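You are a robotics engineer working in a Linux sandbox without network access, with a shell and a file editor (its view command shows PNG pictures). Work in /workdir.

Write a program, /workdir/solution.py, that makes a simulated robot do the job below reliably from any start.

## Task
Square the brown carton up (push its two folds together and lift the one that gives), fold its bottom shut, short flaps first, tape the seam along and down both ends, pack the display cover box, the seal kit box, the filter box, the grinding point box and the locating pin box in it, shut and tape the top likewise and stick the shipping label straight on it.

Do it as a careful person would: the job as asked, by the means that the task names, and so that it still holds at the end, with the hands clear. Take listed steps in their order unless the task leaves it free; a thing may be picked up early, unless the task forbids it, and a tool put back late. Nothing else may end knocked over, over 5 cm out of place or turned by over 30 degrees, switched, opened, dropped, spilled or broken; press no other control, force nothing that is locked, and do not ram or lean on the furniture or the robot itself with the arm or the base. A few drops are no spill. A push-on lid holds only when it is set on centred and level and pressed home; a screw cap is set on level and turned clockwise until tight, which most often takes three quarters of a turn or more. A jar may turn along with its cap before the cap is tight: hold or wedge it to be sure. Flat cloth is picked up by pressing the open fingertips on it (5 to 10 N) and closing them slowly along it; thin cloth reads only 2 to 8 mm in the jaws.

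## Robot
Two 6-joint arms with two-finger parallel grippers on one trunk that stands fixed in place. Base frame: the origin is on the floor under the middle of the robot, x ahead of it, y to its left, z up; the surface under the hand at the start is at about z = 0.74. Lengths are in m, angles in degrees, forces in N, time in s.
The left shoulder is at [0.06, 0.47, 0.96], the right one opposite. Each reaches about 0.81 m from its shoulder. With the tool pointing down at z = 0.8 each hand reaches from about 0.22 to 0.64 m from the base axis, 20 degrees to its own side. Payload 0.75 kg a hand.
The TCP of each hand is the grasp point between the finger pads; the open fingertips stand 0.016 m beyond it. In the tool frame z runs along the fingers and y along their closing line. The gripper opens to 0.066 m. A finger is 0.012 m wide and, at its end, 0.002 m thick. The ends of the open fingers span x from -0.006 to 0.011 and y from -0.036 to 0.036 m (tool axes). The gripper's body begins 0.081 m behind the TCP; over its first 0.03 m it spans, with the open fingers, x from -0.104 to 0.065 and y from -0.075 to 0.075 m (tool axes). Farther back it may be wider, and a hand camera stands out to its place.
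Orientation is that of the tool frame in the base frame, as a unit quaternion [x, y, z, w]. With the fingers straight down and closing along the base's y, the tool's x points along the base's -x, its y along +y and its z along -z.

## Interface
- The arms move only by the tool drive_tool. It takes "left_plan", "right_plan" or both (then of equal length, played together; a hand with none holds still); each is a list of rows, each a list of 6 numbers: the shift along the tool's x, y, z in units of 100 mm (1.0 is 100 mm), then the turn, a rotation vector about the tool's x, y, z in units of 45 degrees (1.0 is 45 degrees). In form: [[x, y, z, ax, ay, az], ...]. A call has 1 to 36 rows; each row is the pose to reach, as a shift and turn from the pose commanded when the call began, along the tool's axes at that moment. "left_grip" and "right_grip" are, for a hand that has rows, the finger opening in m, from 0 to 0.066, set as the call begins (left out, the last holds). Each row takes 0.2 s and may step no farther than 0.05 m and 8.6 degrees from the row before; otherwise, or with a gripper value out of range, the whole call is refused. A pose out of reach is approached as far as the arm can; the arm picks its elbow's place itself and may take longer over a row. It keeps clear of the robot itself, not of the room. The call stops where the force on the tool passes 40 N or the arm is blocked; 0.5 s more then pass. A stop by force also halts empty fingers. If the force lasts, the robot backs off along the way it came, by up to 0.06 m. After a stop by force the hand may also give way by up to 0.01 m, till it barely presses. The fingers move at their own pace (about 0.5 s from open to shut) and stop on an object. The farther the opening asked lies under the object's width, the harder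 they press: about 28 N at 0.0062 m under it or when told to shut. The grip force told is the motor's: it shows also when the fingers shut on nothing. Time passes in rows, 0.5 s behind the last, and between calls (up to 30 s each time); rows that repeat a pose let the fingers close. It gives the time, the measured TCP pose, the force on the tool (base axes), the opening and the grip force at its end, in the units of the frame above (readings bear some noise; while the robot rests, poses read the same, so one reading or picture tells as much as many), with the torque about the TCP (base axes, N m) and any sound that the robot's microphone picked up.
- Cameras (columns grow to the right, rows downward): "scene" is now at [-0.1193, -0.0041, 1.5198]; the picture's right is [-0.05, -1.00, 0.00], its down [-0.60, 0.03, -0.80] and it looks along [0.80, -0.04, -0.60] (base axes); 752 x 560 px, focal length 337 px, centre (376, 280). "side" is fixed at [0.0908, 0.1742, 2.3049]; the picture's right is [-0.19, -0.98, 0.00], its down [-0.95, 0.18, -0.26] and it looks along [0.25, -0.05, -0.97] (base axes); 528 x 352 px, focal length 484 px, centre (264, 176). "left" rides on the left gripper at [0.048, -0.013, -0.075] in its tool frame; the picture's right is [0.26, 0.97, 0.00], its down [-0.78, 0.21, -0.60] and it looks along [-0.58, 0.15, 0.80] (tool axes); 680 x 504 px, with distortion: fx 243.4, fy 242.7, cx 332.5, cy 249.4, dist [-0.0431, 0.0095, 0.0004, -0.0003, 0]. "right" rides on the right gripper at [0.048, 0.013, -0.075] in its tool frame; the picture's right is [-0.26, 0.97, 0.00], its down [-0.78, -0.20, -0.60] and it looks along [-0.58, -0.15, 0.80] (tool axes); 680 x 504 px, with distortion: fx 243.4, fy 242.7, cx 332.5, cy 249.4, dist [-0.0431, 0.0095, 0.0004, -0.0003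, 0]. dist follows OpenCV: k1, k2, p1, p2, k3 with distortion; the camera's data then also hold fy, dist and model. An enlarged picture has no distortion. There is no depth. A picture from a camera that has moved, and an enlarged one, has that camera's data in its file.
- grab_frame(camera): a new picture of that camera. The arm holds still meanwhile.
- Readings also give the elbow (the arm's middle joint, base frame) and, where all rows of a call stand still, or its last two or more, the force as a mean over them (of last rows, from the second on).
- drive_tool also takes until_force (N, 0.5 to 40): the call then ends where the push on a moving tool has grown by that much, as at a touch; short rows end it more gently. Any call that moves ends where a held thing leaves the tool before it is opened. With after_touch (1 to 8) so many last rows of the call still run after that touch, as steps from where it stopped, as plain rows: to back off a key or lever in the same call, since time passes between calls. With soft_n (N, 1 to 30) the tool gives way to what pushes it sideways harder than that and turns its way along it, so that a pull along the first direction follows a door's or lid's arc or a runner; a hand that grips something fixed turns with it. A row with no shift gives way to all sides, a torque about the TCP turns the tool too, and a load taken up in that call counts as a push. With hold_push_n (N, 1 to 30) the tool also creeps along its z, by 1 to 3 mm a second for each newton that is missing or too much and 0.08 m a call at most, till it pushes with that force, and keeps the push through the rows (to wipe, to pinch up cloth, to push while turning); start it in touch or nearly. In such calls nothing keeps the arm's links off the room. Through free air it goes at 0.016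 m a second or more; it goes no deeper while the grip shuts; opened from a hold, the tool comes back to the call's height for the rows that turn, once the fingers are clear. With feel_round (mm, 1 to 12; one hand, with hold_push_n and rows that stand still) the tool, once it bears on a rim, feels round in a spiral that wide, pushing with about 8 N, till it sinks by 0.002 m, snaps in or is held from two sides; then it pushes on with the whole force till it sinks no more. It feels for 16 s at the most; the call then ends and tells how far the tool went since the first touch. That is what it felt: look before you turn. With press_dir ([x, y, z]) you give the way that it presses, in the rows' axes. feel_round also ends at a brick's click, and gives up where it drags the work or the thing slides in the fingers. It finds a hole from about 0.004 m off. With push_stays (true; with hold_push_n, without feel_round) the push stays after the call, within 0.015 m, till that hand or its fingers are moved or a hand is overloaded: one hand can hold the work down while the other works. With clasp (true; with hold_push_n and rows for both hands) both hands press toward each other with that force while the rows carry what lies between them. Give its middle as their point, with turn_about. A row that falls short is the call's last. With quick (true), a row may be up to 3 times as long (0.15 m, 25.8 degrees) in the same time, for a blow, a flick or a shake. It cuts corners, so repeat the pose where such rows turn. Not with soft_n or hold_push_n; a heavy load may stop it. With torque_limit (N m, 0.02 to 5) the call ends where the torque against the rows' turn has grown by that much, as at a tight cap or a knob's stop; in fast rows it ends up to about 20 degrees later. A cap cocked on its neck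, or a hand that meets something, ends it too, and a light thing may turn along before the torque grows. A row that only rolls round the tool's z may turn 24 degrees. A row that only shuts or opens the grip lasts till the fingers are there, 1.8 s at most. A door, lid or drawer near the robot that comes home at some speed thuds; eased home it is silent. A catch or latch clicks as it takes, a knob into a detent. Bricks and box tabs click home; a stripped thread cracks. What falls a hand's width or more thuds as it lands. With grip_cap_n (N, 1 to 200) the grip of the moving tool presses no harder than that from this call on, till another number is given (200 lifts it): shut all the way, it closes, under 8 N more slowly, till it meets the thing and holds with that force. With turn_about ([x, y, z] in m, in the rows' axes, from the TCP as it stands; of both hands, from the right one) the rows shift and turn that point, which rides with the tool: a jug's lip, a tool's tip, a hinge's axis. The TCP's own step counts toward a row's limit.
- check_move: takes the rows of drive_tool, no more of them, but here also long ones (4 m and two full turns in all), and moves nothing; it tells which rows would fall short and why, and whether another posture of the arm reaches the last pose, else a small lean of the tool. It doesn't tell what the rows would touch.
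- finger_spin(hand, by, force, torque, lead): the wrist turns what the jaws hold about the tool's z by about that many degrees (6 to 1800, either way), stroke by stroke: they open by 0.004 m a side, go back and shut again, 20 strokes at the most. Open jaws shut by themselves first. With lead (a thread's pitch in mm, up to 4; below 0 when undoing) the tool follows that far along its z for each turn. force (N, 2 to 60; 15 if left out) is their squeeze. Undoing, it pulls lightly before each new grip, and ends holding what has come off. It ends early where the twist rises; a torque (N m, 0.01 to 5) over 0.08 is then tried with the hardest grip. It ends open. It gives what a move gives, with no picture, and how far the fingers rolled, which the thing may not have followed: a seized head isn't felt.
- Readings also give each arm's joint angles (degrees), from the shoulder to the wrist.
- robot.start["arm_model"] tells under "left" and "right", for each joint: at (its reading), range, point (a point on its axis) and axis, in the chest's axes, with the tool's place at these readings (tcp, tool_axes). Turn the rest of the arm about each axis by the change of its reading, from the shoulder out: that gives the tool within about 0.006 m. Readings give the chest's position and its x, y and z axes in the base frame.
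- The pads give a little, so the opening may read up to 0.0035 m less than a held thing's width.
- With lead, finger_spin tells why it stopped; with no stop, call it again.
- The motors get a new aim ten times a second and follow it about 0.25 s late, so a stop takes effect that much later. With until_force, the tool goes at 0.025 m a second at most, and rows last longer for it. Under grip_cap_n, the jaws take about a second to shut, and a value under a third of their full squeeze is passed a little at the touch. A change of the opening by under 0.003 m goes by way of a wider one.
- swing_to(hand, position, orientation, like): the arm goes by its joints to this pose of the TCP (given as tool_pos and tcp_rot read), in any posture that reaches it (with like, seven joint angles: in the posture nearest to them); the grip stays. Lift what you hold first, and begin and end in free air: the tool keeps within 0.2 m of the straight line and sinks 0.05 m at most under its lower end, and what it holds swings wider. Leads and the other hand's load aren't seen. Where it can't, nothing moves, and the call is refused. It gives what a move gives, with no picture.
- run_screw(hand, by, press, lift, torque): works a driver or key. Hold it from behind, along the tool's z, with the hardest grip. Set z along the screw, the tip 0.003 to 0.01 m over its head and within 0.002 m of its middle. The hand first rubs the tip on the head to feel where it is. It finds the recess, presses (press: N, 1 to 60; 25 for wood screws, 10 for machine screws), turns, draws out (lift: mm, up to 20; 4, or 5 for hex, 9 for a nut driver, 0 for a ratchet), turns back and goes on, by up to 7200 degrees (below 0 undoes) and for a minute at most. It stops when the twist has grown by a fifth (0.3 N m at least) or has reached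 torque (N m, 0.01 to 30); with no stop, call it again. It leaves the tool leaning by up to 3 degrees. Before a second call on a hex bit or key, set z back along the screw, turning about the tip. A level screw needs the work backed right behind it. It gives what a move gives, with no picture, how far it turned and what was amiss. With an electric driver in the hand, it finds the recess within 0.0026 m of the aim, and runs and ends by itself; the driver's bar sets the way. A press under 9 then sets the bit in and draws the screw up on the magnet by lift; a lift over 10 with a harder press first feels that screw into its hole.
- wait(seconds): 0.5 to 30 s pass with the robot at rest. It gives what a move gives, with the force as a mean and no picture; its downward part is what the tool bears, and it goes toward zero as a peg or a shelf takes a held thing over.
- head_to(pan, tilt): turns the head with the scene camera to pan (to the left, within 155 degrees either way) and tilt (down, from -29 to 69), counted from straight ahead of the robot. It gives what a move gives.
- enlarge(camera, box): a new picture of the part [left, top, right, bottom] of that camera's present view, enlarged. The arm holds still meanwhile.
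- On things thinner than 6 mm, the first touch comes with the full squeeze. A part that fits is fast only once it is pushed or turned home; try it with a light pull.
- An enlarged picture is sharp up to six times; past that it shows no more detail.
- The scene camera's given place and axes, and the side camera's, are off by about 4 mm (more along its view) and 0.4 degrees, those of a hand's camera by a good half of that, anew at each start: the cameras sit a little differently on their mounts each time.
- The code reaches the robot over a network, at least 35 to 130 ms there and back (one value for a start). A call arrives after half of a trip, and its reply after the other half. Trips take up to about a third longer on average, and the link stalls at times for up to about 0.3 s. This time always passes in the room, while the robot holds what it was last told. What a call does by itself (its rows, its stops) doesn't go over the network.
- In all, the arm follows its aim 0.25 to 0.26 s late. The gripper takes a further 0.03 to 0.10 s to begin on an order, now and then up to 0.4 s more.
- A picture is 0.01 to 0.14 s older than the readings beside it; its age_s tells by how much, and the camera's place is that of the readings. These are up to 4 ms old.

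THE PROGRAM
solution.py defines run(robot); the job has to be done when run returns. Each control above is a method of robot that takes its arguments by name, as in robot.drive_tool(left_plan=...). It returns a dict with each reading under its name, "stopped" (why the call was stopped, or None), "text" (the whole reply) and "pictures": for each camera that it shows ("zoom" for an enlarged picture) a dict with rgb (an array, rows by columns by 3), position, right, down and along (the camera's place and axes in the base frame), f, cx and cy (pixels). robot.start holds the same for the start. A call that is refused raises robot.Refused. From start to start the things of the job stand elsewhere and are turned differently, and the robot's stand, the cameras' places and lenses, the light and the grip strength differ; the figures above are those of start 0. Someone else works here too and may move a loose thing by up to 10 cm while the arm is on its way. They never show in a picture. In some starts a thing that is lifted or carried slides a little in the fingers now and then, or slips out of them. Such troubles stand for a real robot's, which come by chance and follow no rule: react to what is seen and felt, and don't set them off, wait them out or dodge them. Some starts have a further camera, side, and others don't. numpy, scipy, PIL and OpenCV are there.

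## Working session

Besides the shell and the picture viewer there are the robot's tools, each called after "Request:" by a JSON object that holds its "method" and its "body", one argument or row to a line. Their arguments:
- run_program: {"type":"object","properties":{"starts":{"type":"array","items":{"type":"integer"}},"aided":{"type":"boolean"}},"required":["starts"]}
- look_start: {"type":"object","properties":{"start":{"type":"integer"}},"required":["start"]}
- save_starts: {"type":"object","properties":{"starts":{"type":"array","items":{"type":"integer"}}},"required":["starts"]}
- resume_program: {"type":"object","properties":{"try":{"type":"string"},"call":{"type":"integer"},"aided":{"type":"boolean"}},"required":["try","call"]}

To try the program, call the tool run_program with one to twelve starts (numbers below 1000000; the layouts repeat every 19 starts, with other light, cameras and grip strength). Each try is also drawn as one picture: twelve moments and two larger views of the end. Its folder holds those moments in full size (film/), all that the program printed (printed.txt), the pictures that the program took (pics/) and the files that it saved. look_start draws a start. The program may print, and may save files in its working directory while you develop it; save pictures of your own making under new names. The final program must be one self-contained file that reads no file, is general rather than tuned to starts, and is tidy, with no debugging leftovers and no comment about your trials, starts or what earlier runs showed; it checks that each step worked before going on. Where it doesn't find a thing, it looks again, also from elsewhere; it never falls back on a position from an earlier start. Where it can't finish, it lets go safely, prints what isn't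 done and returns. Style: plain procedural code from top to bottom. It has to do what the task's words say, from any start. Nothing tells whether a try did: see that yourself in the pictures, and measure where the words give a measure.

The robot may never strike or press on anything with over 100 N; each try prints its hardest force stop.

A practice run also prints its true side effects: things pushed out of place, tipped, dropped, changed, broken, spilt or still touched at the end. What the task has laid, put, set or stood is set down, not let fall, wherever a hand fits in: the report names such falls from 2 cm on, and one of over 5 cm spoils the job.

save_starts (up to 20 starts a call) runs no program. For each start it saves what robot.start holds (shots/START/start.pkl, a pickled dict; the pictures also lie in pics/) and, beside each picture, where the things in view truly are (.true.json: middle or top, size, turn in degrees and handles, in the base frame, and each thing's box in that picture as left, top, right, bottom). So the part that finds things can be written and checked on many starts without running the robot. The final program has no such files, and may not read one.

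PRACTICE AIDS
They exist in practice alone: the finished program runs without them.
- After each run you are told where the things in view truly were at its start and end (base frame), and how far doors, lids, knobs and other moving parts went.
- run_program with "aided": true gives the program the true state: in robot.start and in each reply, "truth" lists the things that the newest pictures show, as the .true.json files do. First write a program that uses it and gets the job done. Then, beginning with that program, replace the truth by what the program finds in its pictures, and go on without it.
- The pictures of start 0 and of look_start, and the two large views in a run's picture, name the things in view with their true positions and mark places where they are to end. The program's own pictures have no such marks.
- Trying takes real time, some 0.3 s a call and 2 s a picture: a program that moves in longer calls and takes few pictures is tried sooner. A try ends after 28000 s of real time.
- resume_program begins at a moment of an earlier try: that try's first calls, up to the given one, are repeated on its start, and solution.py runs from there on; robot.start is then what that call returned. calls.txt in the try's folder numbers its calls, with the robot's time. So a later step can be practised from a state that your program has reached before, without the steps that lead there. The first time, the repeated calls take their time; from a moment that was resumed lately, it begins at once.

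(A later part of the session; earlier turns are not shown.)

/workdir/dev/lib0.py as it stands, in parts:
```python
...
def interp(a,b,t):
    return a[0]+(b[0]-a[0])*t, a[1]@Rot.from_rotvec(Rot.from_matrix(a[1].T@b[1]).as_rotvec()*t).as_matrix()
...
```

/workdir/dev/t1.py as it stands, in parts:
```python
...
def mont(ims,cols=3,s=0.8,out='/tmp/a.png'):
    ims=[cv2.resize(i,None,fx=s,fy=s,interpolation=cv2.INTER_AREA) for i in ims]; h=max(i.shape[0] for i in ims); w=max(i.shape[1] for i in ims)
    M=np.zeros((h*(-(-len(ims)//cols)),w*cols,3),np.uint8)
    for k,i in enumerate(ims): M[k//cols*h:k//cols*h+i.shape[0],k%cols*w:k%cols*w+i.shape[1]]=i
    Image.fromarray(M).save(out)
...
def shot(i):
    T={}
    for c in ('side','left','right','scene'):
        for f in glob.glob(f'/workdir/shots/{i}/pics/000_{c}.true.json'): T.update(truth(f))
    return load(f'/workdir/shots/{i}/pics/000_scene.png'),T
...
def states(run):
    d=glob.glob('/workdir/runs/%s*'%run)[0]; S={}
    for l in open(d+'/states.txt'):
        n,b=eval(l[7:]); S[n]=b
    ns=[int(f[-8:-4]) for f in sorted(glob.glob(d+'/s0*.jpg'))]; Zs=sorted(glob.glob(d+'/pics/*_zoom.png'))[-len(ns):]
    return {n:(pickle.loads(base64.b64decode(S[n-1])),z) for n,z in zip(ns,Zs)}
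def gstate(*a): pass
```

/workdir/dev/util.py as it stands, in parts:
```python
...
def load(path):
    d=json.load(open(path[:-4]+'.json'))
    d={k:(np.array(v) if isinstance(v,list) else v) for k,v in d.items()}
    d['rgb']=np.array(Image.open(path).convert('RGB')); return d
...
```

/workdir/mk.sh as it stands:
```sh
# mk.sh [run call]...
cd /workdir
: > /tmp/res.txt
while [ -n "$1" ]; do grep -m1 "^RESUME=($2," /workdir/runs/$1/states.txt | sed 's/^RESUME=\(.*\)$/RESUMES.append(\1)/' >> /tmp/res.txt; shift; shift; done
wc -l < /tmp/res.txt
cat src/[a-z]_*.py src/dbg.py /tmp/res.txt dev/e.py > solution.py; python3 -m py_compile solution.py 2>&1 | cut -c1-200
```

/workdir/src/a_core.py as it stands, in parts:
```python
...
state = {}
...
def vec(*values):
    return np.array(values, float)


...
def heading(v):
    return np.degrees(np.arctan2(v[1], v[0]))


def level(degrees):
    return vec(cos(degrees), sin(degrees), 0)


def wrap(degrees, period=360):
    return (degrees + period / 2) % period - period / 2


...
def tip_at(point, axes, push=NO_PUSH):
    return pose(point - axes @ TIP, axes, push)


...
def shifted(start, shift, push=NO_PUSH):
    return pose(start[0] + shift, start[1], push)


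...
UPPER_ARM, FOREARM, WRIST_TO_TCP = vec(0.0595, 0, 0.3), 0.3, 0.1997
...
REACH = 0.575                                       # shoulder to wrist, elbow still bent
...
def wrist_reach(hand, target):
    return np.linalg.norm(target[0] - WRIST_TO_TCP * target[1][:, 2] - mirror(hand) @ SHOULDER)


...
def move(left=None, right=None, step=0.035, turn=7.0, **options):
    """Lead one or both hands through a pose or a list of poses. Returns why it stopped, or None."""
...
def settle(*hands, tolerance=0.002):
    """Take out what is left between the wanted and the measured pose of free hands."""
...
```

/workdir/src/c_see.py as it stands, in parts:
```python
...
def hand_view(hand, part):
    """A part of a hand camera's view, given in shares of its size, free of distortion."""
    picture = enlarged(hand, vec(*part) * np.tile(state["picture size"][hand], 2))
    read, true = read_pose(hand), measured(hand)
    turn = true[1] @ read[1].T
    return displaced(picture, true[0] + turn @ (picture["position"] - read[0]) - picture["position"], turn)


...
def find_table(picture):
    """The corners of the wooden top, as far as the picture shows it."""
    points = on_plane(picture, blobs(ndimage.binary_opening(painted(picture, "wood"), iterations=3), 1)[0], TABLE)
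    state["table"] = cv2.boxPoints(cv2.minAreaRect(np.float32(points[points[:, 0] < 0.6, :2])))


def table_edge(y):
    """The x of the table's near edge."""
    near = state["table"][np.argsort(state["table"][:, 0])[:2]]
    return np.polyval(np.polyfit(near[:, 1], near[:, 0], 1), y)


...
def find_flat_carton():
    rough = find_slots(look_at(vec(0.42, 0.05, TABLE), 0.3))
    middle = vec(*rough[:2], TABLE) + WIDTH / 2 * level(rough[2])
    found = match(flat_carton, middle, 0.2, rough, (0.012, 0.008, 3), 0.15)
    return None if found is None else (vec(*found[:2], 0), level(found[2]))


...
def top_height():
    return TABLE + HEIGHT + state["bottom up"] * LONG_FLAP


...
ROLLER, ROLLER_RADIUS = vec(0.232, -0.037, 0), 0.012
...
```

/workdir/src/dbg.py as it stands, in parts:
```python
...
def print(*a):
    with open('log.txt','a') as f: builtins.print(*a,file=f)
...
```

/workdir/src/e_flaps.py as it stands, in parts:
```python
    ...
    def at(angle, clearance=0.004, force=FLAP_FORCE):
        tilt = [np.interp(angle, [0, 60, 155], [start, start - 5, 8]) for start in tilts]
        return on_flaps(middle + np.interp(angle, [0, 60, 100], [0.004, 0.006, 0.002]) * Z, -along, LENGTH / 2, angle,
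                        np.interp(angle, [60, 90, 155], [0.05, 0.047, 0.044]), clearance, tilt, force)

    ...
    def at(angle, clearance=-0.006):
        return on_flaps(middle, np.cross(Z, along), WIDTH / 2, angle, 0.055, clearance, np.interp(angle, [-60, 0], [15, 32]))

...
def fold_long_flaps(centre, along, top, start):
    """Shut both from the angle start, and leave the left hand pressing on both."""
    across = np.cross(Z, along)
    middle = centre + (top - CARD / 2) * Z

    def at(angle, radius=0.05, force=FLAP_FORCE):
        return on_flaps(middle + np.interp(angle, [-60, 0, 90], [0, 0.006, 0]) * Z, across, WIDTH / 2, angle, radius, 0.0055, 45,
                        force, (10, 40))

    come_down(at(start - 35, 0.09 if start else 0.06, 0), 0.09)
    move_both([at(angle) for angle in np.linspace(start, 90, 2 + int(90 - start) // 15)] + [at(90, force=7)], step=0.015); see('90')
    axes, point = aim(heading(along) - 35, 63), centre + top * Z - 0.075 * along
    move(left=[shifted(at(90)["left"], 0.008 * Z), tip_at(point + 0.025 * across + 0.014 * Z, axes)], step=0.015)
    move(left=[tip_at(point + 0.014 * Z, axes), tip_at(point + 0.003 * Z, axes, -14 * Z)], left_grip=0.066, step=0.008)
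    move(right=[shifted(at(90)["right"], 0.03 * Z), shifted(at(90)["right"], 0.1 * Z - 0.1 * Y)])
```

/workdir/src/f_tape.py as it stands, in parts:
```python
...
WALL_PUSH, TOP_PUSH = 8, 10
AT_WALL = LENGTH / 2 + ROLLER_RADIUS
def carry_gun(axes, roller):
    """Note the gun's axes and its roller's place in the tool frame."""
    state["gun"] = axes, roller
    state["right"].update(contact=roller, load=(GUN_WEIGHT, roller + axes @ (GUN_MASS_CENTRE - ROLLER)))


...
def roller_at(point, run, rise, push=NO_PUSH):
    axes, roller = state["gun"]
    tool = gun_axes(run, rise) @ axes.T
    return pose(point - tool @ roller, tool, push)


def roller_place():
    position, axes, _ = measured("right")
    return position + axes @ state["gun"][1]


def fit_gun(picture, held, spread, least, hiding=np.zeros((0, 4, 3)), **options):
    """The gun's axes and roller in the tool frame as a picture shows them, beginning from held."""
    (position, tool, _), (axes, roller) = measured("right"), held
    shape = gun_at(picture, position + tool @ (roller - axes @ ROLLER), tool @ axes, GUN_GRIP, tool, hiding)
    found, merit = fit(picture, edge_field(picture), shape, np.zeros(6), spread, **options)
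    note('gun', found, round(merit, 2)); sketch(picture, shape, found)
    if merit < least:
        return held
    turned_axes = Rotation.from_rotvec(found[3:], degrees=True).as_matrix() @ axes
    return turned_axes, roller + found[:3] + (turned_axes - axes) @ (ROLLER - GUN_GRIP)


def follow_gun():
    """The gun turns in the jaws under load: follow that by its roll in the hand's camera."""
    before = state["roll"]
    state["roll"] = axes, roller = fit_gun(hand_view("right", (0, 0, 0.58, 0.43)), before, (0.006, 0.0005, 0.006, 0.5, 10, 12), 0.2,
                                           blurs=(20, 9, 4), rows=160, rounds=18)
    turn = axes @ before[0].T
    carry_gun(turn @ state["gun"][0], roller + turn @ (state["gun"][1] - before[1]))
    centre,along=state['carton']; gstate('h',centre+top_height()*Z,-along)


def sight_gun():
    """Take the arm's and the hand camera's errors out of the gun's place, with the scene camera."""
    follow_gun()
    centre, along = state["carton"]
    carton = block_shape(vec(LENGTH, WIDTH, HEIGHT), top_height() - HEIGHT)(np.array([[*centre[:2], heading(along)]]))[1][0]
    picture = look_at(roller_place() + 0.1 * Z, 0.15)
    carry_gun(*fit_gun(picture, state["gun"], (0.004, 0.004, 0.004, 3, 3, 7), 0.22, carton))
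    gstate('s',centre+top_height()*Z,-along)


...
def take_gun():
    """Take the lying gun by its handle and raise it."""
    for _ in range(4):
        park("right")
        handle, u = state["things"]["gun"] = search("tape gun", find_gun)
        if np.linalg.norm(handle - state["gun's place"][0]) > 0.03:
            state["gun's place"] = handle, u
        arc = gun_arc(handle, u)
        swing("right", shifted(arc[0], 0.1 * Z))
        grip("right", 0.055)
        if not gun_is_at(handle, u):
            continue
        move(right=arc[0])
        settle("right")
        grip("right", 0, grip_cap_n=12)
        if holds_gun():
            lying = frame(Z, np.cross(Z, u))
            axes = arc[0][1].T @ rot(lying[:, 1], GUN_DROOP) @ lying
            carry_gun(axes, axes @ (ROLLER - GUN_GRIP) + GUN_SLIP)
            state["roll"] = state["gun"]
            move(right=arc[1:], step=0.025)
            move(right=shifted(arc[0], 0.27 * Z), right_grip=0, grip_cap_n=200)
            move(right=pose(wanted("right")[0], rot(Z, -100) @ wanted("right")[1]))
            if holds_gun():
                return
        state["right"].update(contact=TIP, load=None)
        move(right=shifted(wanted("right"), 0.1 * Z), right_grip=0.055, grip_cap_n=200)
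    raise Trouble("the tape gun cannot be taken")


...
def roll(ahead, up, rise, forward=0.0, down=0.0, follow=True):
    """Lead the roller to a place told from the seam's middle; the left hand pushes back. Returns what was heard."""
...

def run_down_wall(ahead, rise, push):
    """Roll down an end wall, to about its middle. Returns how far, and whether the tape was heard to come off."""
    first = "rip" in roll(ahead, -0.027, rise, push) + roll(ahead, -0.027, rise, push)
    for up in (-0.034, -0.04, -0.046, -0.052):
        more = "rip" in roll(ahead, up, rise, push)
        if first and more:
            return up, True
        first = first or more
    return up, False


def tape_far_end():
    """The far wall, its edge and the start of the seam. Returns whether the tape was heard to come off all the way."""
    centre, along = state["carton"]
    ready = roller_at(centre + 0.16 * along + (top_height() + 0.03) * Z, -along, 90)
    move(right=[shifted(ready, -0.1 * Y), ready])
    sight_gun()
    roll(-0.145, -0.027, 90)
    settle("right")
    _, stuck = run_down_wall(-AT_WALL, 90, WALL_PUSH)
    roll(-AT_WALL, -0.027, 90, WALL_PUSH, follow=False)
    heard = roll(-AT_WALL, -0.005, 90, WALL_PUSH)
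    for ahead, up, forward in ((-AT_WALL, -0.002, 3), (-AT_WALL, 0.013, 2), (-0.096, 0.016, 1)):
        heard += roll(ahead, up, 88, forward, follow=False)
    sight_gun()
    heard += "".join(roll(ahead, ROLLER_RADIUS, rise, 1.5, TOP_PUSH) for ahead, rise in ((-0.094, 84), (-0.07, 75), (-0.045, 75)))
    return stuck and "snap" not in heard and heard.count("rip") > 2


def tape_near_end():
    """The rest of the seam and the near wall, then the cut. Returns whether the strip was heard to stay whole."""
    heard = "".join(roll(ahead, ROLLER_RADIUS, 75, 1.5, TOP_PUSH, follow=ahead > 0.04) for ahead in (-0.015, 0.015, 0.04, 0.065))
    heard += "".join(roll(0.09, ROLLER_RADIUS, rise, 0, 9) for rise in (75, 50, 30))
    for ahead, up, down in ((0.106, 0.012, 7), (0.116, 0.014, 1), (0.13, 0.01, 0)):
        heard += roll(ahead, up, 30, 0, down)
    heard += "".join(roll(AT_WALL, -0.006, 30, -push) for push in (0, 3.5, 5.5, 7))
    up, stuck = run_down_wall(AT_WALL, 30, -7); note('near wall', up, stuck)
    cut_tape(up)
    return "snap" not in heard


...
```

```bash
cd /workdir; cat src/g_pack.py src/h_label.py
```

```text
# ---------------------------------------------------------------- packing

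FLOOR = TABLE + 2 * CARD + 0.001
TRAVEL = TABLE + HEIGHT + SHORT_FLAP + 0.05
GRIP_DEPTH = 0.013                      # fingertips under a box's top


def open_carton_blocks(centre, along):
    across = np.cross(Z, along)
    blocks = []
    for side in (-1, 1):
        blocks += [block(centre + side * along * (LENGTH / 2 - CARD + 0.05), along, 0.1, WIDTH, TABLE + HEIGHT + SHORT_FLAP),
                   block(centre + side * across * (WIDTH / 2 - CARD + 0.04), along, LENGTH, 0.08, TABLE + HEIGHT),
                   block(centre + side * across * (WIDTH / 2 + 0.055), along, LENGTH, 0.04, TABLE + HEIGHT + 0.02)]
    return blocks


def grasps(name, place, along, blocks):
    """Ways to take a box that lies at place: cost, pitch, gripped width, pose and wrist twist."""
    _, (length, width, height), hand = BOXES[name][:3]
    found = []
    for line, size in ((np.cross(Z, along), width), (along, length)):
        if size > max(width, 0.055):
            continue
        points = hull(min(size + 0.02, 0.066))
        for side in (-1, 1):
            for pitch in range(-50, 51, 5):
                axes = frame(-Z, side * line) @ rot(Y, pitch)
                target = tip_at(place + (TABLE + height - GRIP_DEPTH) * Z + 0.008 * axes[:, 2] * vec(1, 1, 0), axes)
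                if feasible(hand, target) and feasible(hand, shifted(target, 0.06 * Z)):
                    room = clearance(target, points, blocks)
                    cost = abs(pitch) * 0.15 + (size - width) * 1000 + 2500 * max(0.012 - room, 0)
                    found.append((cost, pitch, size, target, inverse(hand, target)[5]))
    return found


def placings(name, centre, along, blocks):
    """Ways to hold a box over its place in the carton: cost, pitch, roll, pose and wrist twist."""
    _, (length, width, height), hand, (ahead, aside), stacked = BOXES[name]
    across = np.cross(Z, along)
    rest = centre + ahead * along + aside * across + (FLOOR + stacked * 0.024) * Z
    points, found = hull(width + 0.008), []
    for line in (along, -along) + ((across, -across) if length < 0.1 else ()):
        for pitch in range(-40, 41, 5):
            for roll in range(-20, 21, 5):
                axes = frame(-Z, line) @ rot(X, roll) @ rot(Y, pitch)
                target = tip_at(rest + (height - GRIP_DEPTH + width / 2 * abs(sin(roll))) * Z, axes)
                if wrist_reach(hand, target) < REACH:
                    room = clearance(target, points, blocks)
                    if room > -0.005 and feasible(hand, target):
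                        found.append((2500 * max(0.012 - room, 0), pitch, roll, target, inverse(hand, target)[5]))
    return found


def plan_transfer(name, place, lying, others, centre, along, inside):
    """The best pair of a grasp and a hold over the box's place in the carton."""
    takes, puts = grasps(name, place, lying, others), placings(name, centre, along, inside)
    pairs = [(take[0] + put[0] + 0.05 * (put[2] ** 2 + (take[1] - put[1]) ** 2) + 0.02 * abs(take[4] - put[4]), take, put)
             for take in takes for put in puts]
    return min(pairs, key=lambda pair: pair[0], default=None)


def over(hand, target, height):
    return within_reach(hand, shifted(target, (height - target[0][2]) * Z))


def draw_nearer(name, blocks):
    """Slide a box that is hard to grasp to a freer place, with the shut fingertips pressing on its top."""
    (place, _), (_, size, hand) = state["things"][name], BOXES[name][:3]
    top, outline = place + (TABLE + size[2]) * Z, np.linalg.norm(size[:2]) / 2 * levels(np.arange(0, 360, 45)[:, None])

    def room(point):
        return clearance(pose(point + (TABLE + 0.02) * Z, np.eye(3)), outline, blocks)

    def merit(way):
        far = np.linalg.norm((place + way - mirror(hand) @ SHOULDER)[:2])
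        return min(room(place + way), 0.04) + 3 * min(room(place + way / 2), 0.005) - 0.7 * max(abs(far - 0.42) - 0.11, 0)

    def finger(point, line, push=NO_PUSH):
        return within_reach(hand, tip_at(point, frame(-Z, level(line)), push))

    way = max((length * level(turn) for length in (0.06, 0.09, 0.12, 0.15) for turn in range(0, 360, 10)), key=merit)
    line = max(range(0, 180, 15), key=lambda turn: min(clearance(finger(top + share * way, turn), hull(0), blocks) for share in (0, 0.5, 1)))
    line = heading(easy_line(hand, place, level(line))); note('draw', name, way, line)
    start = top + 0.005 * unit(way)
    swing(hand, finger(start + 0.12 * Z, line))
    move(**{hand: finger(start + 0.01 * Z, line), hand + "_grip": 0})
    settle(hand)
    move(**{hand: [finger(start + share * way, line, -5 * Z) for share in (0, 0, 0.5, 1)]}, step=0.012); rep('drawn', hand)
    move(**{hand: [finger(start + way + up * Z, line) for up in (0.01, 0.12)]})


def box_under_hand(name):
    """The place and heading of a box as the camera of the hand above it shows them, or None."""
    paint, size, hand = BOXES[name][:3]
    picture = hand_view(hand, (0.2, 0, 0.8, 0.6))
    place, along = state["things"][name]
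    found, merit = fit(picture, edge_field(picture, arm_pixels(picture)), block_shape(size, TABLE), (*place[:2], heading(along)),
                       (0.018, 0.018, 12), blurs=(12, 6, 2.5), rows=100, rounds=14)
    note('under hand', found - (*place[:2], heading(along)), round(merit, 2)); sketch(picture, block_shape(size, TABLE), found)
    return (vec(*found[:2], 0), level(found[2])) if merit > 0.25 else None


def take_box(name, inside):
    """Grip a box and raise it. Returns its gripped width and the hand's pose for setting it down; None if it is not held."""
    hand = BOXES[name][2]
    (place, along), others = state["things"][name], obstacles(but=name) + inside
    plan = plan_transfer(name, place, along, others, *state["carton"], inside)
    if plan is None or plan[1][0] > 15:
        draw_nearer(name, others)
        return None
    cost, (_, pitch, size, take, _), (_, put_pitch, roll, put, _) = plan; note(name, 'cost %.0f' % cost, pitch, put_pitch, roll, size)
    swing(hand, over(hand, take, TABLE + 0.15))
    move(**{hand: within_reach(hand, shifted(take, 0.07 * Z)), hand + "_grip": min(size + 0.022, 0.066)})
    seen = box_under_hand(name)
    if seen is None:
        return None
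    take = turned(take, place, rot(Z, heading(seen[1]) - heading(along)), seen[0] - place)
    move(**{hand: shifted(take, 0.03 * Z)})
    settle(hand)
    move(**{hand: take}, step=0.012)
    grip(hand, 0); rep('grip', hand)
    move(**{hand: [shifted(take, 0.04 * Z), over(hand, take, TRAVEL)]}); rep('up', hand)
    return (size, put) if abs(opening(hand) - size) < 0.006 else None


def set_box_down(name, size, put):
    """Carry the held box into the carton. Returns whether it was still held when it got there."""
    _, _, hand, (ahead, _), _ = BOXES[name]
    middle = shifted(put, -0.01 * np.sign(ahead) * state["carton"][1])
    lift = 0.032 if ahead else 0.01
    swing(hand, over(hand, middle, TRAVEL + 0.01))
    if abs(opening(hand) - size) > 0.006:
        return False
    move(**{hand: [over(hand, middle, TABLE + HEIGHT), shifted(middle, lift * Z), shifted(put, lift * Z)]}, step=0.02)
    settle(hand)
    move(**{hand: shifted(put, -0.002 * Z)}, step=0.008); rep('put', hand)
    grip(hand, min(size + 0.008, 0.066))
    move(**{hand: [shifted(put, 0.03 * Z), shifted(middle, 0.045 * Z), over(hand, middle, TRAVEL)]}, step=0.025)
    return True


def pack_boxes():
    centre, along = state["carton"]
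    across, inside = np.cross(Z, along), open_carton_blocks(centre, along)
    for name, (_, (length, width, height), hand, (ahead, aside), stacked) in BOXES.items():
        for _ in range(6):
            state["things"][name] = search(name, lambda: find_box(name))
            held = take_box(name, inside)
            packed = held and set_box_down(name, *held)
            park(hand)
            if packed:
                break
        else:
            raise Trouble(f"the {name} cannot be packed")
        del state["things"][name]; glook2(); mark(name)
        inside.append(block(centre + ahead * along + aside * across, across, length, width, FLOOR + height + stacked * 0.024))


# ---------------------------------------------------------------- the label

LABEL_PITCH, LABEL_BITE = 24, 0.012
LABEL_ASIDE = 0.034                     # of its middle from the seam
WRIST_UP = vec(0, 0, 0, 30, 0, 0)       # the posture with the hand bent up from the forearm


def at_label(middle, along):
    """The left fingertips, one above the other, at the near end of a label that lies at middle."""
    return tip_at(middle - (LABEL[0] / 2 - LABEL_BITE) * along, aim(heading(along), LABEL_PITCH, -90))


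def take_label(bite):
    """Pinch the end that stands out from the feeder and peel the label off."""
    place, along = search("label", find_label)
    hold = at_label(place + bite * along + (FEEDER_TOP + 0.003) * Z, along)
    swing("left", shifted(hold, 0.06 * (Z - along)), WRIST_UP)
    move(left=shifted(hold, -0.035 * along), left_grip=0.028)
    settle("left")
    move(left=hold, step=0.012)
    grip("left", 0); lk('shut', hold)
    move(left=[shifted(hold, up * Z - back * along) for up, back in ((0.015, 0), (0.04, 0.005), (0.08, 0.02), (0.13, 0.05))], step=0.015)


def holds_label():
    ahead = fingertip("left") + 0.025 * measured("left")[1][:, 2]
    white = painted(look_at(ahead, 0.04), "white").mean(); note('white', white)
    return white > 0.08


def pressing(point, along, force=0.0):
    """The right hand's fingertips on either side of a point."""
    return within_reach("right", tip_at(point, rot(along, 15) @ frame(-Z, easy_line("right", point, along)), -force * Z))


def lay_label(middle, along):
    """Lower the hanging label, hold its far part down with the right hand and slip the left fingers out from under it."""
    end, far = at_label(middle + 0.011 * Z, along), middle + 0.03 * along
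    move(left=[shifted(end, up * Z + ahead * along) for up, ahead in ((0.047, 0.013), (0.03, 0.005), (0.01, 0), (0, 0))], step=0.01)
    swing("right", pressing(far + 0.1 * Z - 0.05 * np.cross(Z, along), along))
    move(right=pressing(far + 0.012 * Z, along), right_grip=0.03)
    move(right=[pressing(far + 0.002 * Z, along), pressing(far, along, 6)], step=0.006); lk2('held')
    grip("left", 0.008)
    move(left=shifted(end, -0.03 * along), step=0.008)
    shift("left", 0.07 * Z)
    park("left")


def press_label(middle, along):
    path = []
    for ahead in (0.03, 0.01, -0.01, -0.03):
        for aside in (0, -0.025, 0.025):
            point = middle + ahead * along + aside * np.cross(Z, along)
            path += [pressing(point + 0.012 * Z, along)] + [pressing(point, along, force) for force in (3, 7, 7, 0)] + [pressing(point + 0.012 * Z, along)]
    move(right=pressing(fingertip("right") + 0.012 * Z, along), right_grip=0.036)
    move(right=path + [pressing(middle + 0.1 * Z, along)], step=0.015)


def stick_label():
    centre, along = state["carton"]
    middle = centre + LABEL_ASIDE * np.cross(Z, along) + (top_height() + 0.001) * Z
    for bite in (0, 0.004, -0.003, 0.007):
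        take_label(bite)
        swing("left", at_label(middle + 0.1 * Z + 0.015 * along, along), joint_angles("left"))
        settle("left")
        if holds_label():
            break
        park("left")
    else:
        raise Trouble("the label cannot be taken")
    lay_label(middle, along); lk2('laid')
    press_label(middle, along)
    park(); lk2('pressed')
    place, lying = search("label", lambda: find_block("white", LABEL, top_height(), overview()))
    note('LABEL', place - middle, heading(lying) - heading(along))
    if np.linalg.norm((place - middle)[:2]) > 0.03 or abs(wrap(heading(lying) - heading(along), 180)) > 6:
        raise Trouble("the label is not straight in its place")
```

```bash
cd /workdir; ls runs/079_start22/ | head -30 | tr '\n' ' '; ls runs/079_start22/pics | sed -n '1,400p' | grep png | tr '\n' ' ' | cut -c1-1500; cat sk.sh; sed -n 120,136p runs/079_start22/calls.txt
```

```text
calls.txt film film.png log.txt pics printed.txt s0055.jpg s0056.jpg s0057.jpg s0058.jpg s0059.jpg s0060.jpg s0061.jpg s0062.jpg s0063.jpg s0064.jpg s0066.jpg s0090.jpg s0101.jpg s0115.jpg s0123.jpg s0134.jpg s0137.jpg s0147.jpg s0148.jpg s0150.jpg s0153.jpg s0155.jpg s0157.jpg s0159.jpg 000_left.png 000_right.png 000_scene.png 000_side.png 004_scene.png 010_zoom.png 011_zoom.png 016_zoom.png 017_zoom.png 021_zoom.png 022_zoom.png 027_zoom.png 028_zoom.png 033_zoom.png 034_zoom.png 039_zoom.png 040_zoom.png 044_zoom.png 045_zoom.png 051_zoom.png 052_zoom.png 056_zoom.png 057_zoom.png 062_scene.png 063_scene.png 064_zoom.png 065_zoom.png 066_zoom.png 067_zoom.png 068_zoom.png 069_zoom.png 070_zoom.png 071_zoom.png 072_zoom.png 073_zoom.png 074_zoom.png 075_zoom.png 099_zoom.png 103_zoom.png 105_zoom.png 111_zoom.png 114_zoom.png 118_zoom.png 129_zoom.png 135_zoom.png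 145_zoom.png 151_zoom.png 157_zoom.png 159_scene.png 160_zoom.png 163_zoom.png 171_zoom.png 172_zoom.png 175_zoom.png 178_zoom.png 180_zoom.png 182_zoom.png 184_zoom.png 186_zoom.png 188_zoom.png 192_zoom.png 196_zoom.png 197_zoom.png 199_zoom.png 201_zoom.png 204_zoom.png 206_zoom.png 208_zoom.png 210_zoom.png 211_zoom.png 213_zoom.png 217_zoom.png 219_zoom.png 221_zoom.png 223_zoom.png 225_zoom.png 227_zoom.png 230_zoom.png 235_zoom.png 236_zoom.png 238_zoom.png 240_zoom.png 242_zoom.png 244_zoom.png 246_zoom.png 249_zoom.png 250_zoom.png 252_zoom.png 255_zoom.png 257_zoom.png 259_zoom.png 261_zoom.png 263_zoom.png 265_zoom.png 269_zoom.png 273_zoom.png 274_zoom.png 276_zoom.png 278_zoom.png 280_zoom.png 282_zoom.png 285_zoom.png 287_zoom.png 288_zoom.png 290_zoom.png 293_zoom.png 295_zoom.png 297_zoom.png 299_zoom.png 301_zoom.png 303_zoom.png 307_zoom.png 311_zoom.png 312_zoom.png 314_zoom.png
#!/bin/bash
# sk.sh rundir cols scale slice
rm -f /tmp/a.png; python3 - <<P
exec(open('/workdir/dev/t1.py').read())
F=sorted(glob.glob('$1/s0*.jpg'))[$4]
mont([cv2.imread(f)[:,:,::-1] for f in F],$2,$3)
P
120 171.3 s drive_tool
121 172.3 s drive_tool
122 173.6 s drive_tool
123 173.6 s enlarge
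124 176.0 s swing_to
125 177.7 s swing_to
126 178.9 s drive_tool
127 179.7 s drive_tool
128 182.5 s drive_tool
129 182.5 s enlarge
130 185.4 s drive_tool
131 187.4 s drive_tool
132 189.2 s drive_tool
133 190.9 s swing_to
134 191.0 s enlarge
135 192.4 s swing_to
136 192.5 s grab_frame
```

```bash
cd /workdir; python3 - <<'P'
exec(open('/workdir/dev/t1.py').read())
d='runs/079_start22/'
mont([np.array(Image.open(d+'pics/151_zoom.png').convert('RGB')),cv2.imread(d+'s0134.jpg')[:,:,::-1],np.array(Image.open(d+'pics/159_scene.png').convert('RGB')),cv2.imread(d+'s0148.jpg')[:,:,::-1]],2,0.8)
P
ls runs/079_start22/pics | grep -E "^15[1-9]"
```

```text
151_zoom.json
151_zoom.png
157_zoom.json
157_zoom.png
159_scene.json
159_scene.png
```

View /tmp/a.png

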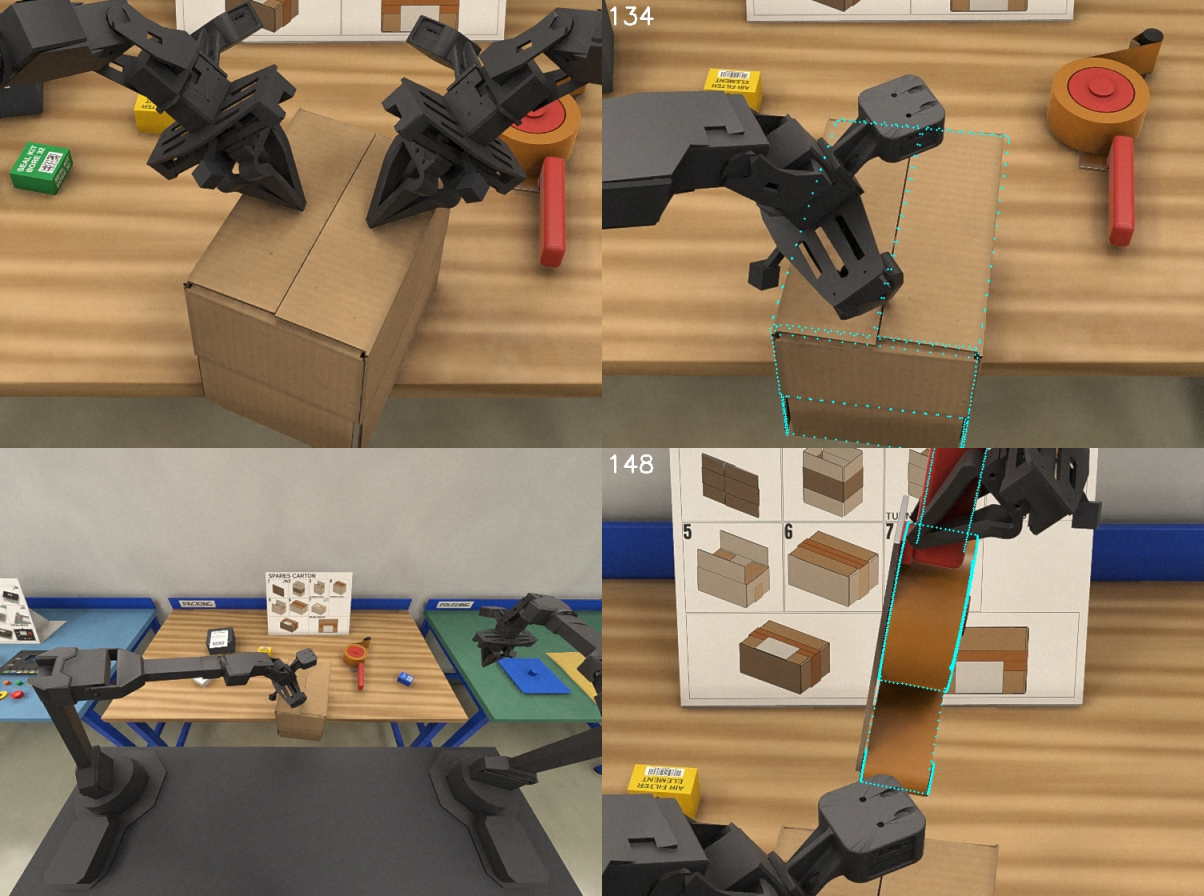

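```bash
cd /workdir; cat > dev/t2.py <<'E'
exec(open('dev/t1.py').read())
def st(run,n):
    for l in open(f'runs/{run}/states.txt'):
        if l.startswith(f'RESUME=({n},'):
            return pickle.loads(base64.b64decode(eval(l[7:])[1]))
state.update(st('079_start22',146)); print(table_edge(-0.03))
for up in (True,False):
  state['bottom up']=up
  for x,h in ((0.356,-11),(0.38,-25),(0.38,-15),(0.42,-25),(0.44,-25),(0.44,-15)):
    centre,along=vec(x,-0.03 if up else 0.01,0),level(h)
    print(up,x,h,[[round(wrist_reach('right',roller_at(centre+a*along+(top_height()+z)*Z,-along,r)),3) for r in (90,86,82)] for a,z in ((0.16,0.03),(0.145,0.02),(0.145,-0.027),(0.126,-0.027),(0.126,0.013))])
print(np.linalg.norm(UPPER_ARM)+FOREARM)
for s in (21,31): state.update(st(f'079_start{s}',146)); print(table_edge(-0.03))
E
python3 dev/t2.py; python3 - <<'P'
import pickle
L=pickle.load(open('/workdir/dev/lay.pkl','rb'))
print(type(L), (list(L.items())[0] if isinstance(L,dict) else L[0]))
P
```

```text
0.22621273856077295
True 0.356 -11 [[np.float64(0.621), np.float64(0.608), np.float64(0.593)], [np.float64(0.607), np.float64(0.593), np.float64(0.579)], [np.float64(0.584), np.float64(0.57), np.float64(0.555)], [np.float64(0.572), np.float64(0.558), np.float64(0.544)], [np.float64(0.591), np.float64(0.578), np.float64(0.564)]]
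True 0.38 -25 [[np.float64(0.59), np.float64(0.579), np.float64(0.569)], [np.float64(0.577), np.float64(0.567), np.float64(0.556)], [np.float64(0.553), np.float64(0.542), np.float64(0.532)], [np.float64(0.543), np.float64(0.533), np.float64(0.523)], [np.float64(0.564), np.float64(0.554), np.float64(0.545)]]
True 0.38 -15 [[np.float64(0.625), np.float64(0.612), np.float64(0.598)], [np.float64(0.611), np.float64(0.598), np.float64(0.584)], [np.float64(0.589), np.float64(0.575), np.float64(0.561)], [np.float64(0.577), np.float64(0.563), np.float64(0.55)], [np.float64(0.596), np.float64(0.583), np.float64(0.57)]]
True 0.42 -25 [[np.float64(0.62), np.float64(0.609), np.float64(0.597)], [np.float64(0.607), np.float64(0.596), np.float64(0.585)], [np.float64(0.584), np.float64(0.573), np.float64(0.561)], [np.float64(0.574), np.float64(0.563), np.float64(0.552)], [np.float64(0.593), np.float64(0.583), np.float64(0.572)]]
True 0.44 -25 [[np.float64(0.636), np.float64(0.624), np.float64(0.612)], [np.float64(0.622), np.float64(0.611), np.float64(0.599)], [np.float64(0.6), np.float64(0.589), np.float64(0.576)], [np.float64(0.59), np.float64(0.578), np.float64(0.567)], [np.float64(0.609), np.float64(0.598), np.float64(0.587)]]
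True 0.44 -15 [[np.float64(0.672), np.float64(0.658), np.float64(0.643)], [np.float64(0.657), np.float64(0.643), np.float64(0.629)], [np.float64(0.636), np.float64(0.622), np.float64(0.607)], [np.float64(0.624), np.float64(0.609), np.float64(0.595)], [np.float64(0.641), np.float64(0.628), np.float64(0.613)]]
False 0.356 -11 [[np.float64(0.605), np.float64(0.591), np.float64(0.577)], [np.float64(0.592), np.float64(0.578), np.float64(0.564)], [np.float64(0.575), np.float64(0.56), np.float64(0.546)], [np.float64(0.562), np.float64(0.548), np.float64(0.534)], [np.float64(0.577), np.float64(0.563), np.float64(0.55)]]
False 0.38 -25 [[np.float64(0.57), np.float64(0.56), np.float64(0.55)], [np.float64(0.559), np.float64(0.549), np.float64(0.539)], [np.float64(0.541), np.float64(0.53), np.float64(0.52)], [np.float64(0.532), np.float64(0.522), np.float64(0.512)], [np.float64(0.547), np.float64(0.537), np.float64(0.528)]]
False 0.38 -15 [[np.float64(0.608), np.float64(0.595), np.float64(0.581)], [np.float64(0.595), np.float64(0.582), np.float64(0.569)], [np.float64(0.579), np.float64(0.565), np.float64(0.551)], [np.float64(0.567), np.float64(0.553), np.float64(0.54)], [np.float64(0.581), np.float64(0.568), np.float64(0.555)]]
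False 0.42 -25 [[np.float64(0.602), np.float64(0.59), np.float64(0.579)], [np.float64(0.59), np.float64(0.579), np.float64(0.568)], [np.float64(0.573), np.float64(0.561), np.float64(0.55)], [np.float64(0.563), np.float64(0.552), np.float64(0.542)], [np.float64(0.577), np.float64(0.567), np.float64(0.557)]]
False 0.44 -25 [[np.float64(0.618), np.float64(0.606), np.float64(0.594)], [np.float64(0.606), np.float64(0.594), np.float64(0.583)], [np.float64(0.589), np.float64(0.577), np.float64(0.566)], [np.float64(0.579), np.float64(0.568), np.float64(0.557)], [np.float64(0.593), np.float64(0.582), np.float64(0.571)]]
False 0.44 -15 [[np.float64(0.656), np.float64(0.642), np.float64(0.627)], [np.float64(0.643), np.float64(0.628), np.float64(0.614)], [np.float64(0.627), np.float64(0.612), np.float64(0.598)], [np.float64(0.615), np.float64(0.6), np.float64(0.586)], [np.float64(0.628), np.float64(0.614), np.float64(0.6)]]
0.6058435057345504
0.25922212802360617
0.2652343957701891
<class 'dict'> (0, ({'name': 'brown carton', 'centre': [0.477, 0.098, 0.742], 'size': [0.22, 0.101, 0.004], 'yaw': -82.0, 'tilt': 0, 'foot_top_z': [0.74, 0.743]}, {'brown carton': {'name': 'brown carton', 'centre': [0.477, 0.098, 0.742], 'size': [0.22, 0.101, 0.004], 'yaw': -82.0, 'tilt': 0, 'foot_top_z': [0.74, 0.743]}, 'display cover box': {'name': 'display cover box', 'centre': [0.477, 0.328, 0.752], 'size': [0.11, 0.058, 0.024], 'yaw': 59.0, 'tilt': 0, 'foot_top_z': [0.74, 0.764], 'box': [221, 356, 268, 393]}, 'brown carton inside': {'name': 'brown carton inside', 'top': [0.433, 0.092, 0.818], 'size': [0.208, 0.138], 'yaw': -82.0}, 'seal kit box': {'name': 'seal kit box', 'centre': [0.451, 0.477, 0.752], 'size': [0.05, 0.05, 0.025], 'yaw': -38.0, 'tilt': 0, 'foot_top_z': [0.74, 0.765], 'box': [170, 370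, 201, 398]}, 'filter box': {'name': 'filter box', 'centre': [0.571, 0.459, 0.758], 'size': [0.06, 0.036, 0.036], 'yaw': 168.0, 'tilt': 0, 'foot_top_z': [0.74, 0.776], 'box': [194, 336, 220, 360]}, 'grinding point box': {'name': 'grinding point box', 'centre': [0.515, 0.562, 0.751], 'size': [0.045, 0.055, 0.022], 'yaw': -122.0, 'tilt': 0, 'foot_top_z': [0.74, 0.762], 'box': [148, 354, 179, 379]}, 'locating pin box': {'name': 'locating pin box', 'centre': [0.475, -0.473, 0.754], 'size': [0.04, 0.055, 0.028], 'yaw': -141.0, 'tilt': 0, 'foot_top_z': [0.74, 0.768], 'box': [520, 350, 545, 375]}, 'shipping label': {'name': 'shipping label', 'centre': [0.674, 0.413, 0.815], 'size': [0.076, 0.114, 0.0], 'yaw': -101.0, 'tilt': 0, 'foot_top_z': [0.814, 0.816], 'box': [216, 296, 249, 323]}, 'brown carton left bottom flap': {'name': 'brown carton left bottom flap', 'centre': [0.388, 0.121, 0.748], 'handles': [[0.362, 0.093, 0.749]], 'moves': 'turns', 'axis': [0.14, -0.99, 0.03], 'pivot': [0.426, 0.126, 0.748], 'now': 0.0, 'shut_open': [90.0, 0.0], 'box': [289, 382, 348, 419]}, 'brown carton left wall': {'name': 'brown carton left wall', 'centre': [0.472, 0.133, 0.748], 'moves': 'turns', 'axis': [-0.99, -0.14, 0.0], 'pivot': [0.483, 0.058, 0.749], 'now': 2.0, 'shut_open': [90.0, 0.0], 'box': [288, 355, 345, 393]}, 'brown carton left top flap': {'name': 'brown carton left top flap', 'centre': [0.557, 0.144, 0.748], 'handles': [[0.586, 0.148, 0.748]], 'moves': 'turns', 'axis': [-0.14, 0.99, -0.03], 'pivot': [0.519, 0.139, 0.748], 'now': 0.0, 'shut_open': [90.0, 0.0], 'box': [290, 336, 341, 364]}, 'brown carton front bottom flap': {'name': 'brown carton front bottom flap', 'centre': [0.389, 0.086, 0.742], 'handles': [[0.355, 0.117, 0.742]], 'moves': 'turns', 'axis': [-0.14, 0.99, 0.0],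 'pivot': [0.427, 0.091, 0.742], 'now': 0.0, 'shut_open': [90.0, 0.0], 'box': [289, 385, 376, 422]}, 'label feeder': {'name': 'label feeder', 'centre': [0.7, 0.407, 0.777], 'size': [0.12, 0.118, 0.075], 'yaw': -101.0, 'tilt': 0, 'foot_top_z': [0.74, 0.815], 'box': [214, 291, 263, 333]}, 'brown carton front top flap': {'name': 'brown carton front top flap', 'centre': [0.565, 0.11, 0.742], 'handles': [[0.595, 0.114, 0.742]], 'moves': 'turns', 'axis': [0.14, -0.99, 0.0], 'pivot': [0.527, 0.105, 0.742], 'now': 0.0, 'shut_open': [90.0, 0.0], 'box': [338, 337, 343, 354]}, 'red tape gun': {'name': 'red tape gun', 'centre': [0.593, -0.31, 0.769], 'size': [0.307, 0.125, 0.058], 'yaw': 3.0, 'tilt': 0, 'foot_top_z': [0.74, 0.798], 'handles': [[0.501, -0.332, 0.769]], 'box': [440, 291, 493, 374]}}))
```

```bash
cd /workdir; python3 - <<'P'
import re
f='src/f_tape.py'; s=open(f).read()
old=s[s.index('def follow_gun'):s.index('def sight_gun')]
new='''def follow_gun():
    """The gun turns in the jaws under load: follow that by its roll in the hand's camera."""
    before, picture = state["roll"], hand_view("right", (0, 0, 0.58, 0.43))
    for start in (before, state["roll at rest"]):
        seen = fit_gun(picture, start, (0.006, 0.0005, 0.006, 0.5, 10, 12), 0.2, blurs=(20, 9, 4), rows=160, rounds=18)
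        if seen:
            state["roll"] = axes, roller = seen
            turn = axes @ before[0].T
            carry_gun(turn @ state["gun"][0], roller + turn @ (state["gun"][1] - before[1]))
            break
    centre,along=state['carton']; gstate('h',centre+top_height()*Z,-along)


def gun_twist():
    """By how many degrees the load has pried the handle round between the fingers."""
    return abs(wrap(heading(state["roll"][0][:, 1]) - heading(state["roll at rest"][0][:, 1])))


'''
s=s.replace(old,new)
s=s.replace('''as a picture shows them, beginning from held."""''','''as a picture shows them, beginning from held; or None."""''')
s=s.replace('''    if merit < least:
        return held
''','''    if merit < least:
        return None
''')
s=s.replace('''carry_gun(*fit_gun(picture, state["gun"], (0.004, 0.004, 0.004, 3, 3, 7), 0.22, carton))''','''carry_gun(*fit_gun(picture, state["gun"], (0.004, 0.004, 0.004, 3, 3, 7), 0.22, carton) or state["gun"])''')
s=s.replace('''            state["roll"] = state["gun"]
''','''            state["roll"] = state["roll at rest"] = state["gun"]
''')
old=s[s.index('def run_down_wall'):s.index('def tape_near_end')]
new='''def run_down_wall(ahead, rise, push):
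    """Roll down an end wall, to about its middle. Returns how far, and whether the tape was heard to come off."""
    stuck = "rip" in roll(ahead, -0.027, rise, push()) + roll(ahead, -0.027, rise, push())
    for up in (-0.034, -0.04, -0.046, -0.052):
        more = "rip" in roll(ahead, up, rise, push())
        if stuck and (more or roller_place()[2] < top_height() - 0.05):
            break
        stuck = stuck or more
    return up, stuck


def tape_far_end():
    """The far wall, its edge and the start of the seam. Returns whether the tape was heard to come off all the way."""
    def push():
        return np.interp(gun_twist(), (7, 15), (WALL_PUSH, 3.5))

    centre, along = state["carton"]
    for rise in (90, 87, 84, 81):
        ready = roller_at(centre + 0.15 * along + (top_height() + 0.025) * Z, -along, rise)
        if wrist_reach("right", ready) < REACH + 0.01:
            break
    move(right=[shifted(ready, -0.1 * Y), ready])
    sight_gun()
    state["roll at rest"] = state["roll"]
    roll(-0.145, -0.027, rise)
    settle("right")
    _, stuck = run_down_wall(-AT_WALL, rise, push)
    heard = roll(-AT_WALL, -0.027, rise, push(), follow=False) + roll(-AT_WALL, -0.005, rise, push())
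    for ahead, up, forward in ((-AT_WALL, -0.002, 3), (-AT_WALL, 0.013, 2), (-0.096, 0.016, 1)):
        heard += roll(ahead, up, rise - 2, forward, follow=up < 0)
    sight_gun()
    heard += "".join(roll(ahead, ROLLER_RADIUS, rise, 1.5, TOP_PUSH) for ahead, rise in ((-0.094, rise - 6), (-0.07, 75), (-0.045, 75)))
    return stuck and "snap" not in heard and heard.count("rip") > 2


'''
s=s.replace(old,new)
s=s.replace("run_down_wall(AT_WALL, 30, -7)","run_down_wall(AT_WALL, 30, lambda: -7)")
open(f,'w').write(s)
f='src/c_see.py'; s=open(f).read()
s=s.replace("rough, (0.012, 0.008, 3), 0.15)","rough, (0.012, 0.008, 3), 0.1)")
open(f,'w').write(s)
f='src/e_flaps.py'; s=open(f).read()
s=s.replace('''    move(left=[shifted(at(90)["left"], 0.008 * Z), tip_at(point + 0.025 * across + 0.014 * Z, axes)], step=0.015)
    move(left=[tip_at(point + 0.014 * Z, axes), tip_at''','''    move(left=shifted(at(90)["left"], 0.014 * Z), right=at(90, force=14)["right"], step=0.008)
    move(left=tip_at(point + 0.025 * across + 0.018 * Z, axes), step=0.015)
    move(left=[tip_at(point + 0.016 * Z, axes), tip_at''')
open(f,'w').write(s)
P
cat > dev/t2.py <<'E'
exec(open('dev/t1.py').read())
import os
out=[]
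for i in sorted(map(int,os.listdir('shots'))):
    try:
        pic,T=shot(i); find_table(pic); out.append((i,round(table_edge(-0.03),3)))
    except Exception as e: out.append((i,str(e)[:20]))
print([(a,float(b)) for a,b in out if not isinstance(b,str)])
E
python3 dev/t2.py; ./mk.sh 079_start22 123
```

```text
[(0, 0.31), (1, 0.311), (2, 0.246), (3, 0.317), (4, 0.287), (5, 0.216), (6, 0.256), (7, 0.22), (8, 0.2), (9, 0.179), (10, 0.217), (11, 0.188), (12, 0.264), (13, 0.251), (14, 0.258), (15, 0.266), (16, 0.219), (17, 0.219), (18, 0.309)]
1
```

```bash
cd /workdir; ./mk.sh
```

```text
0
```

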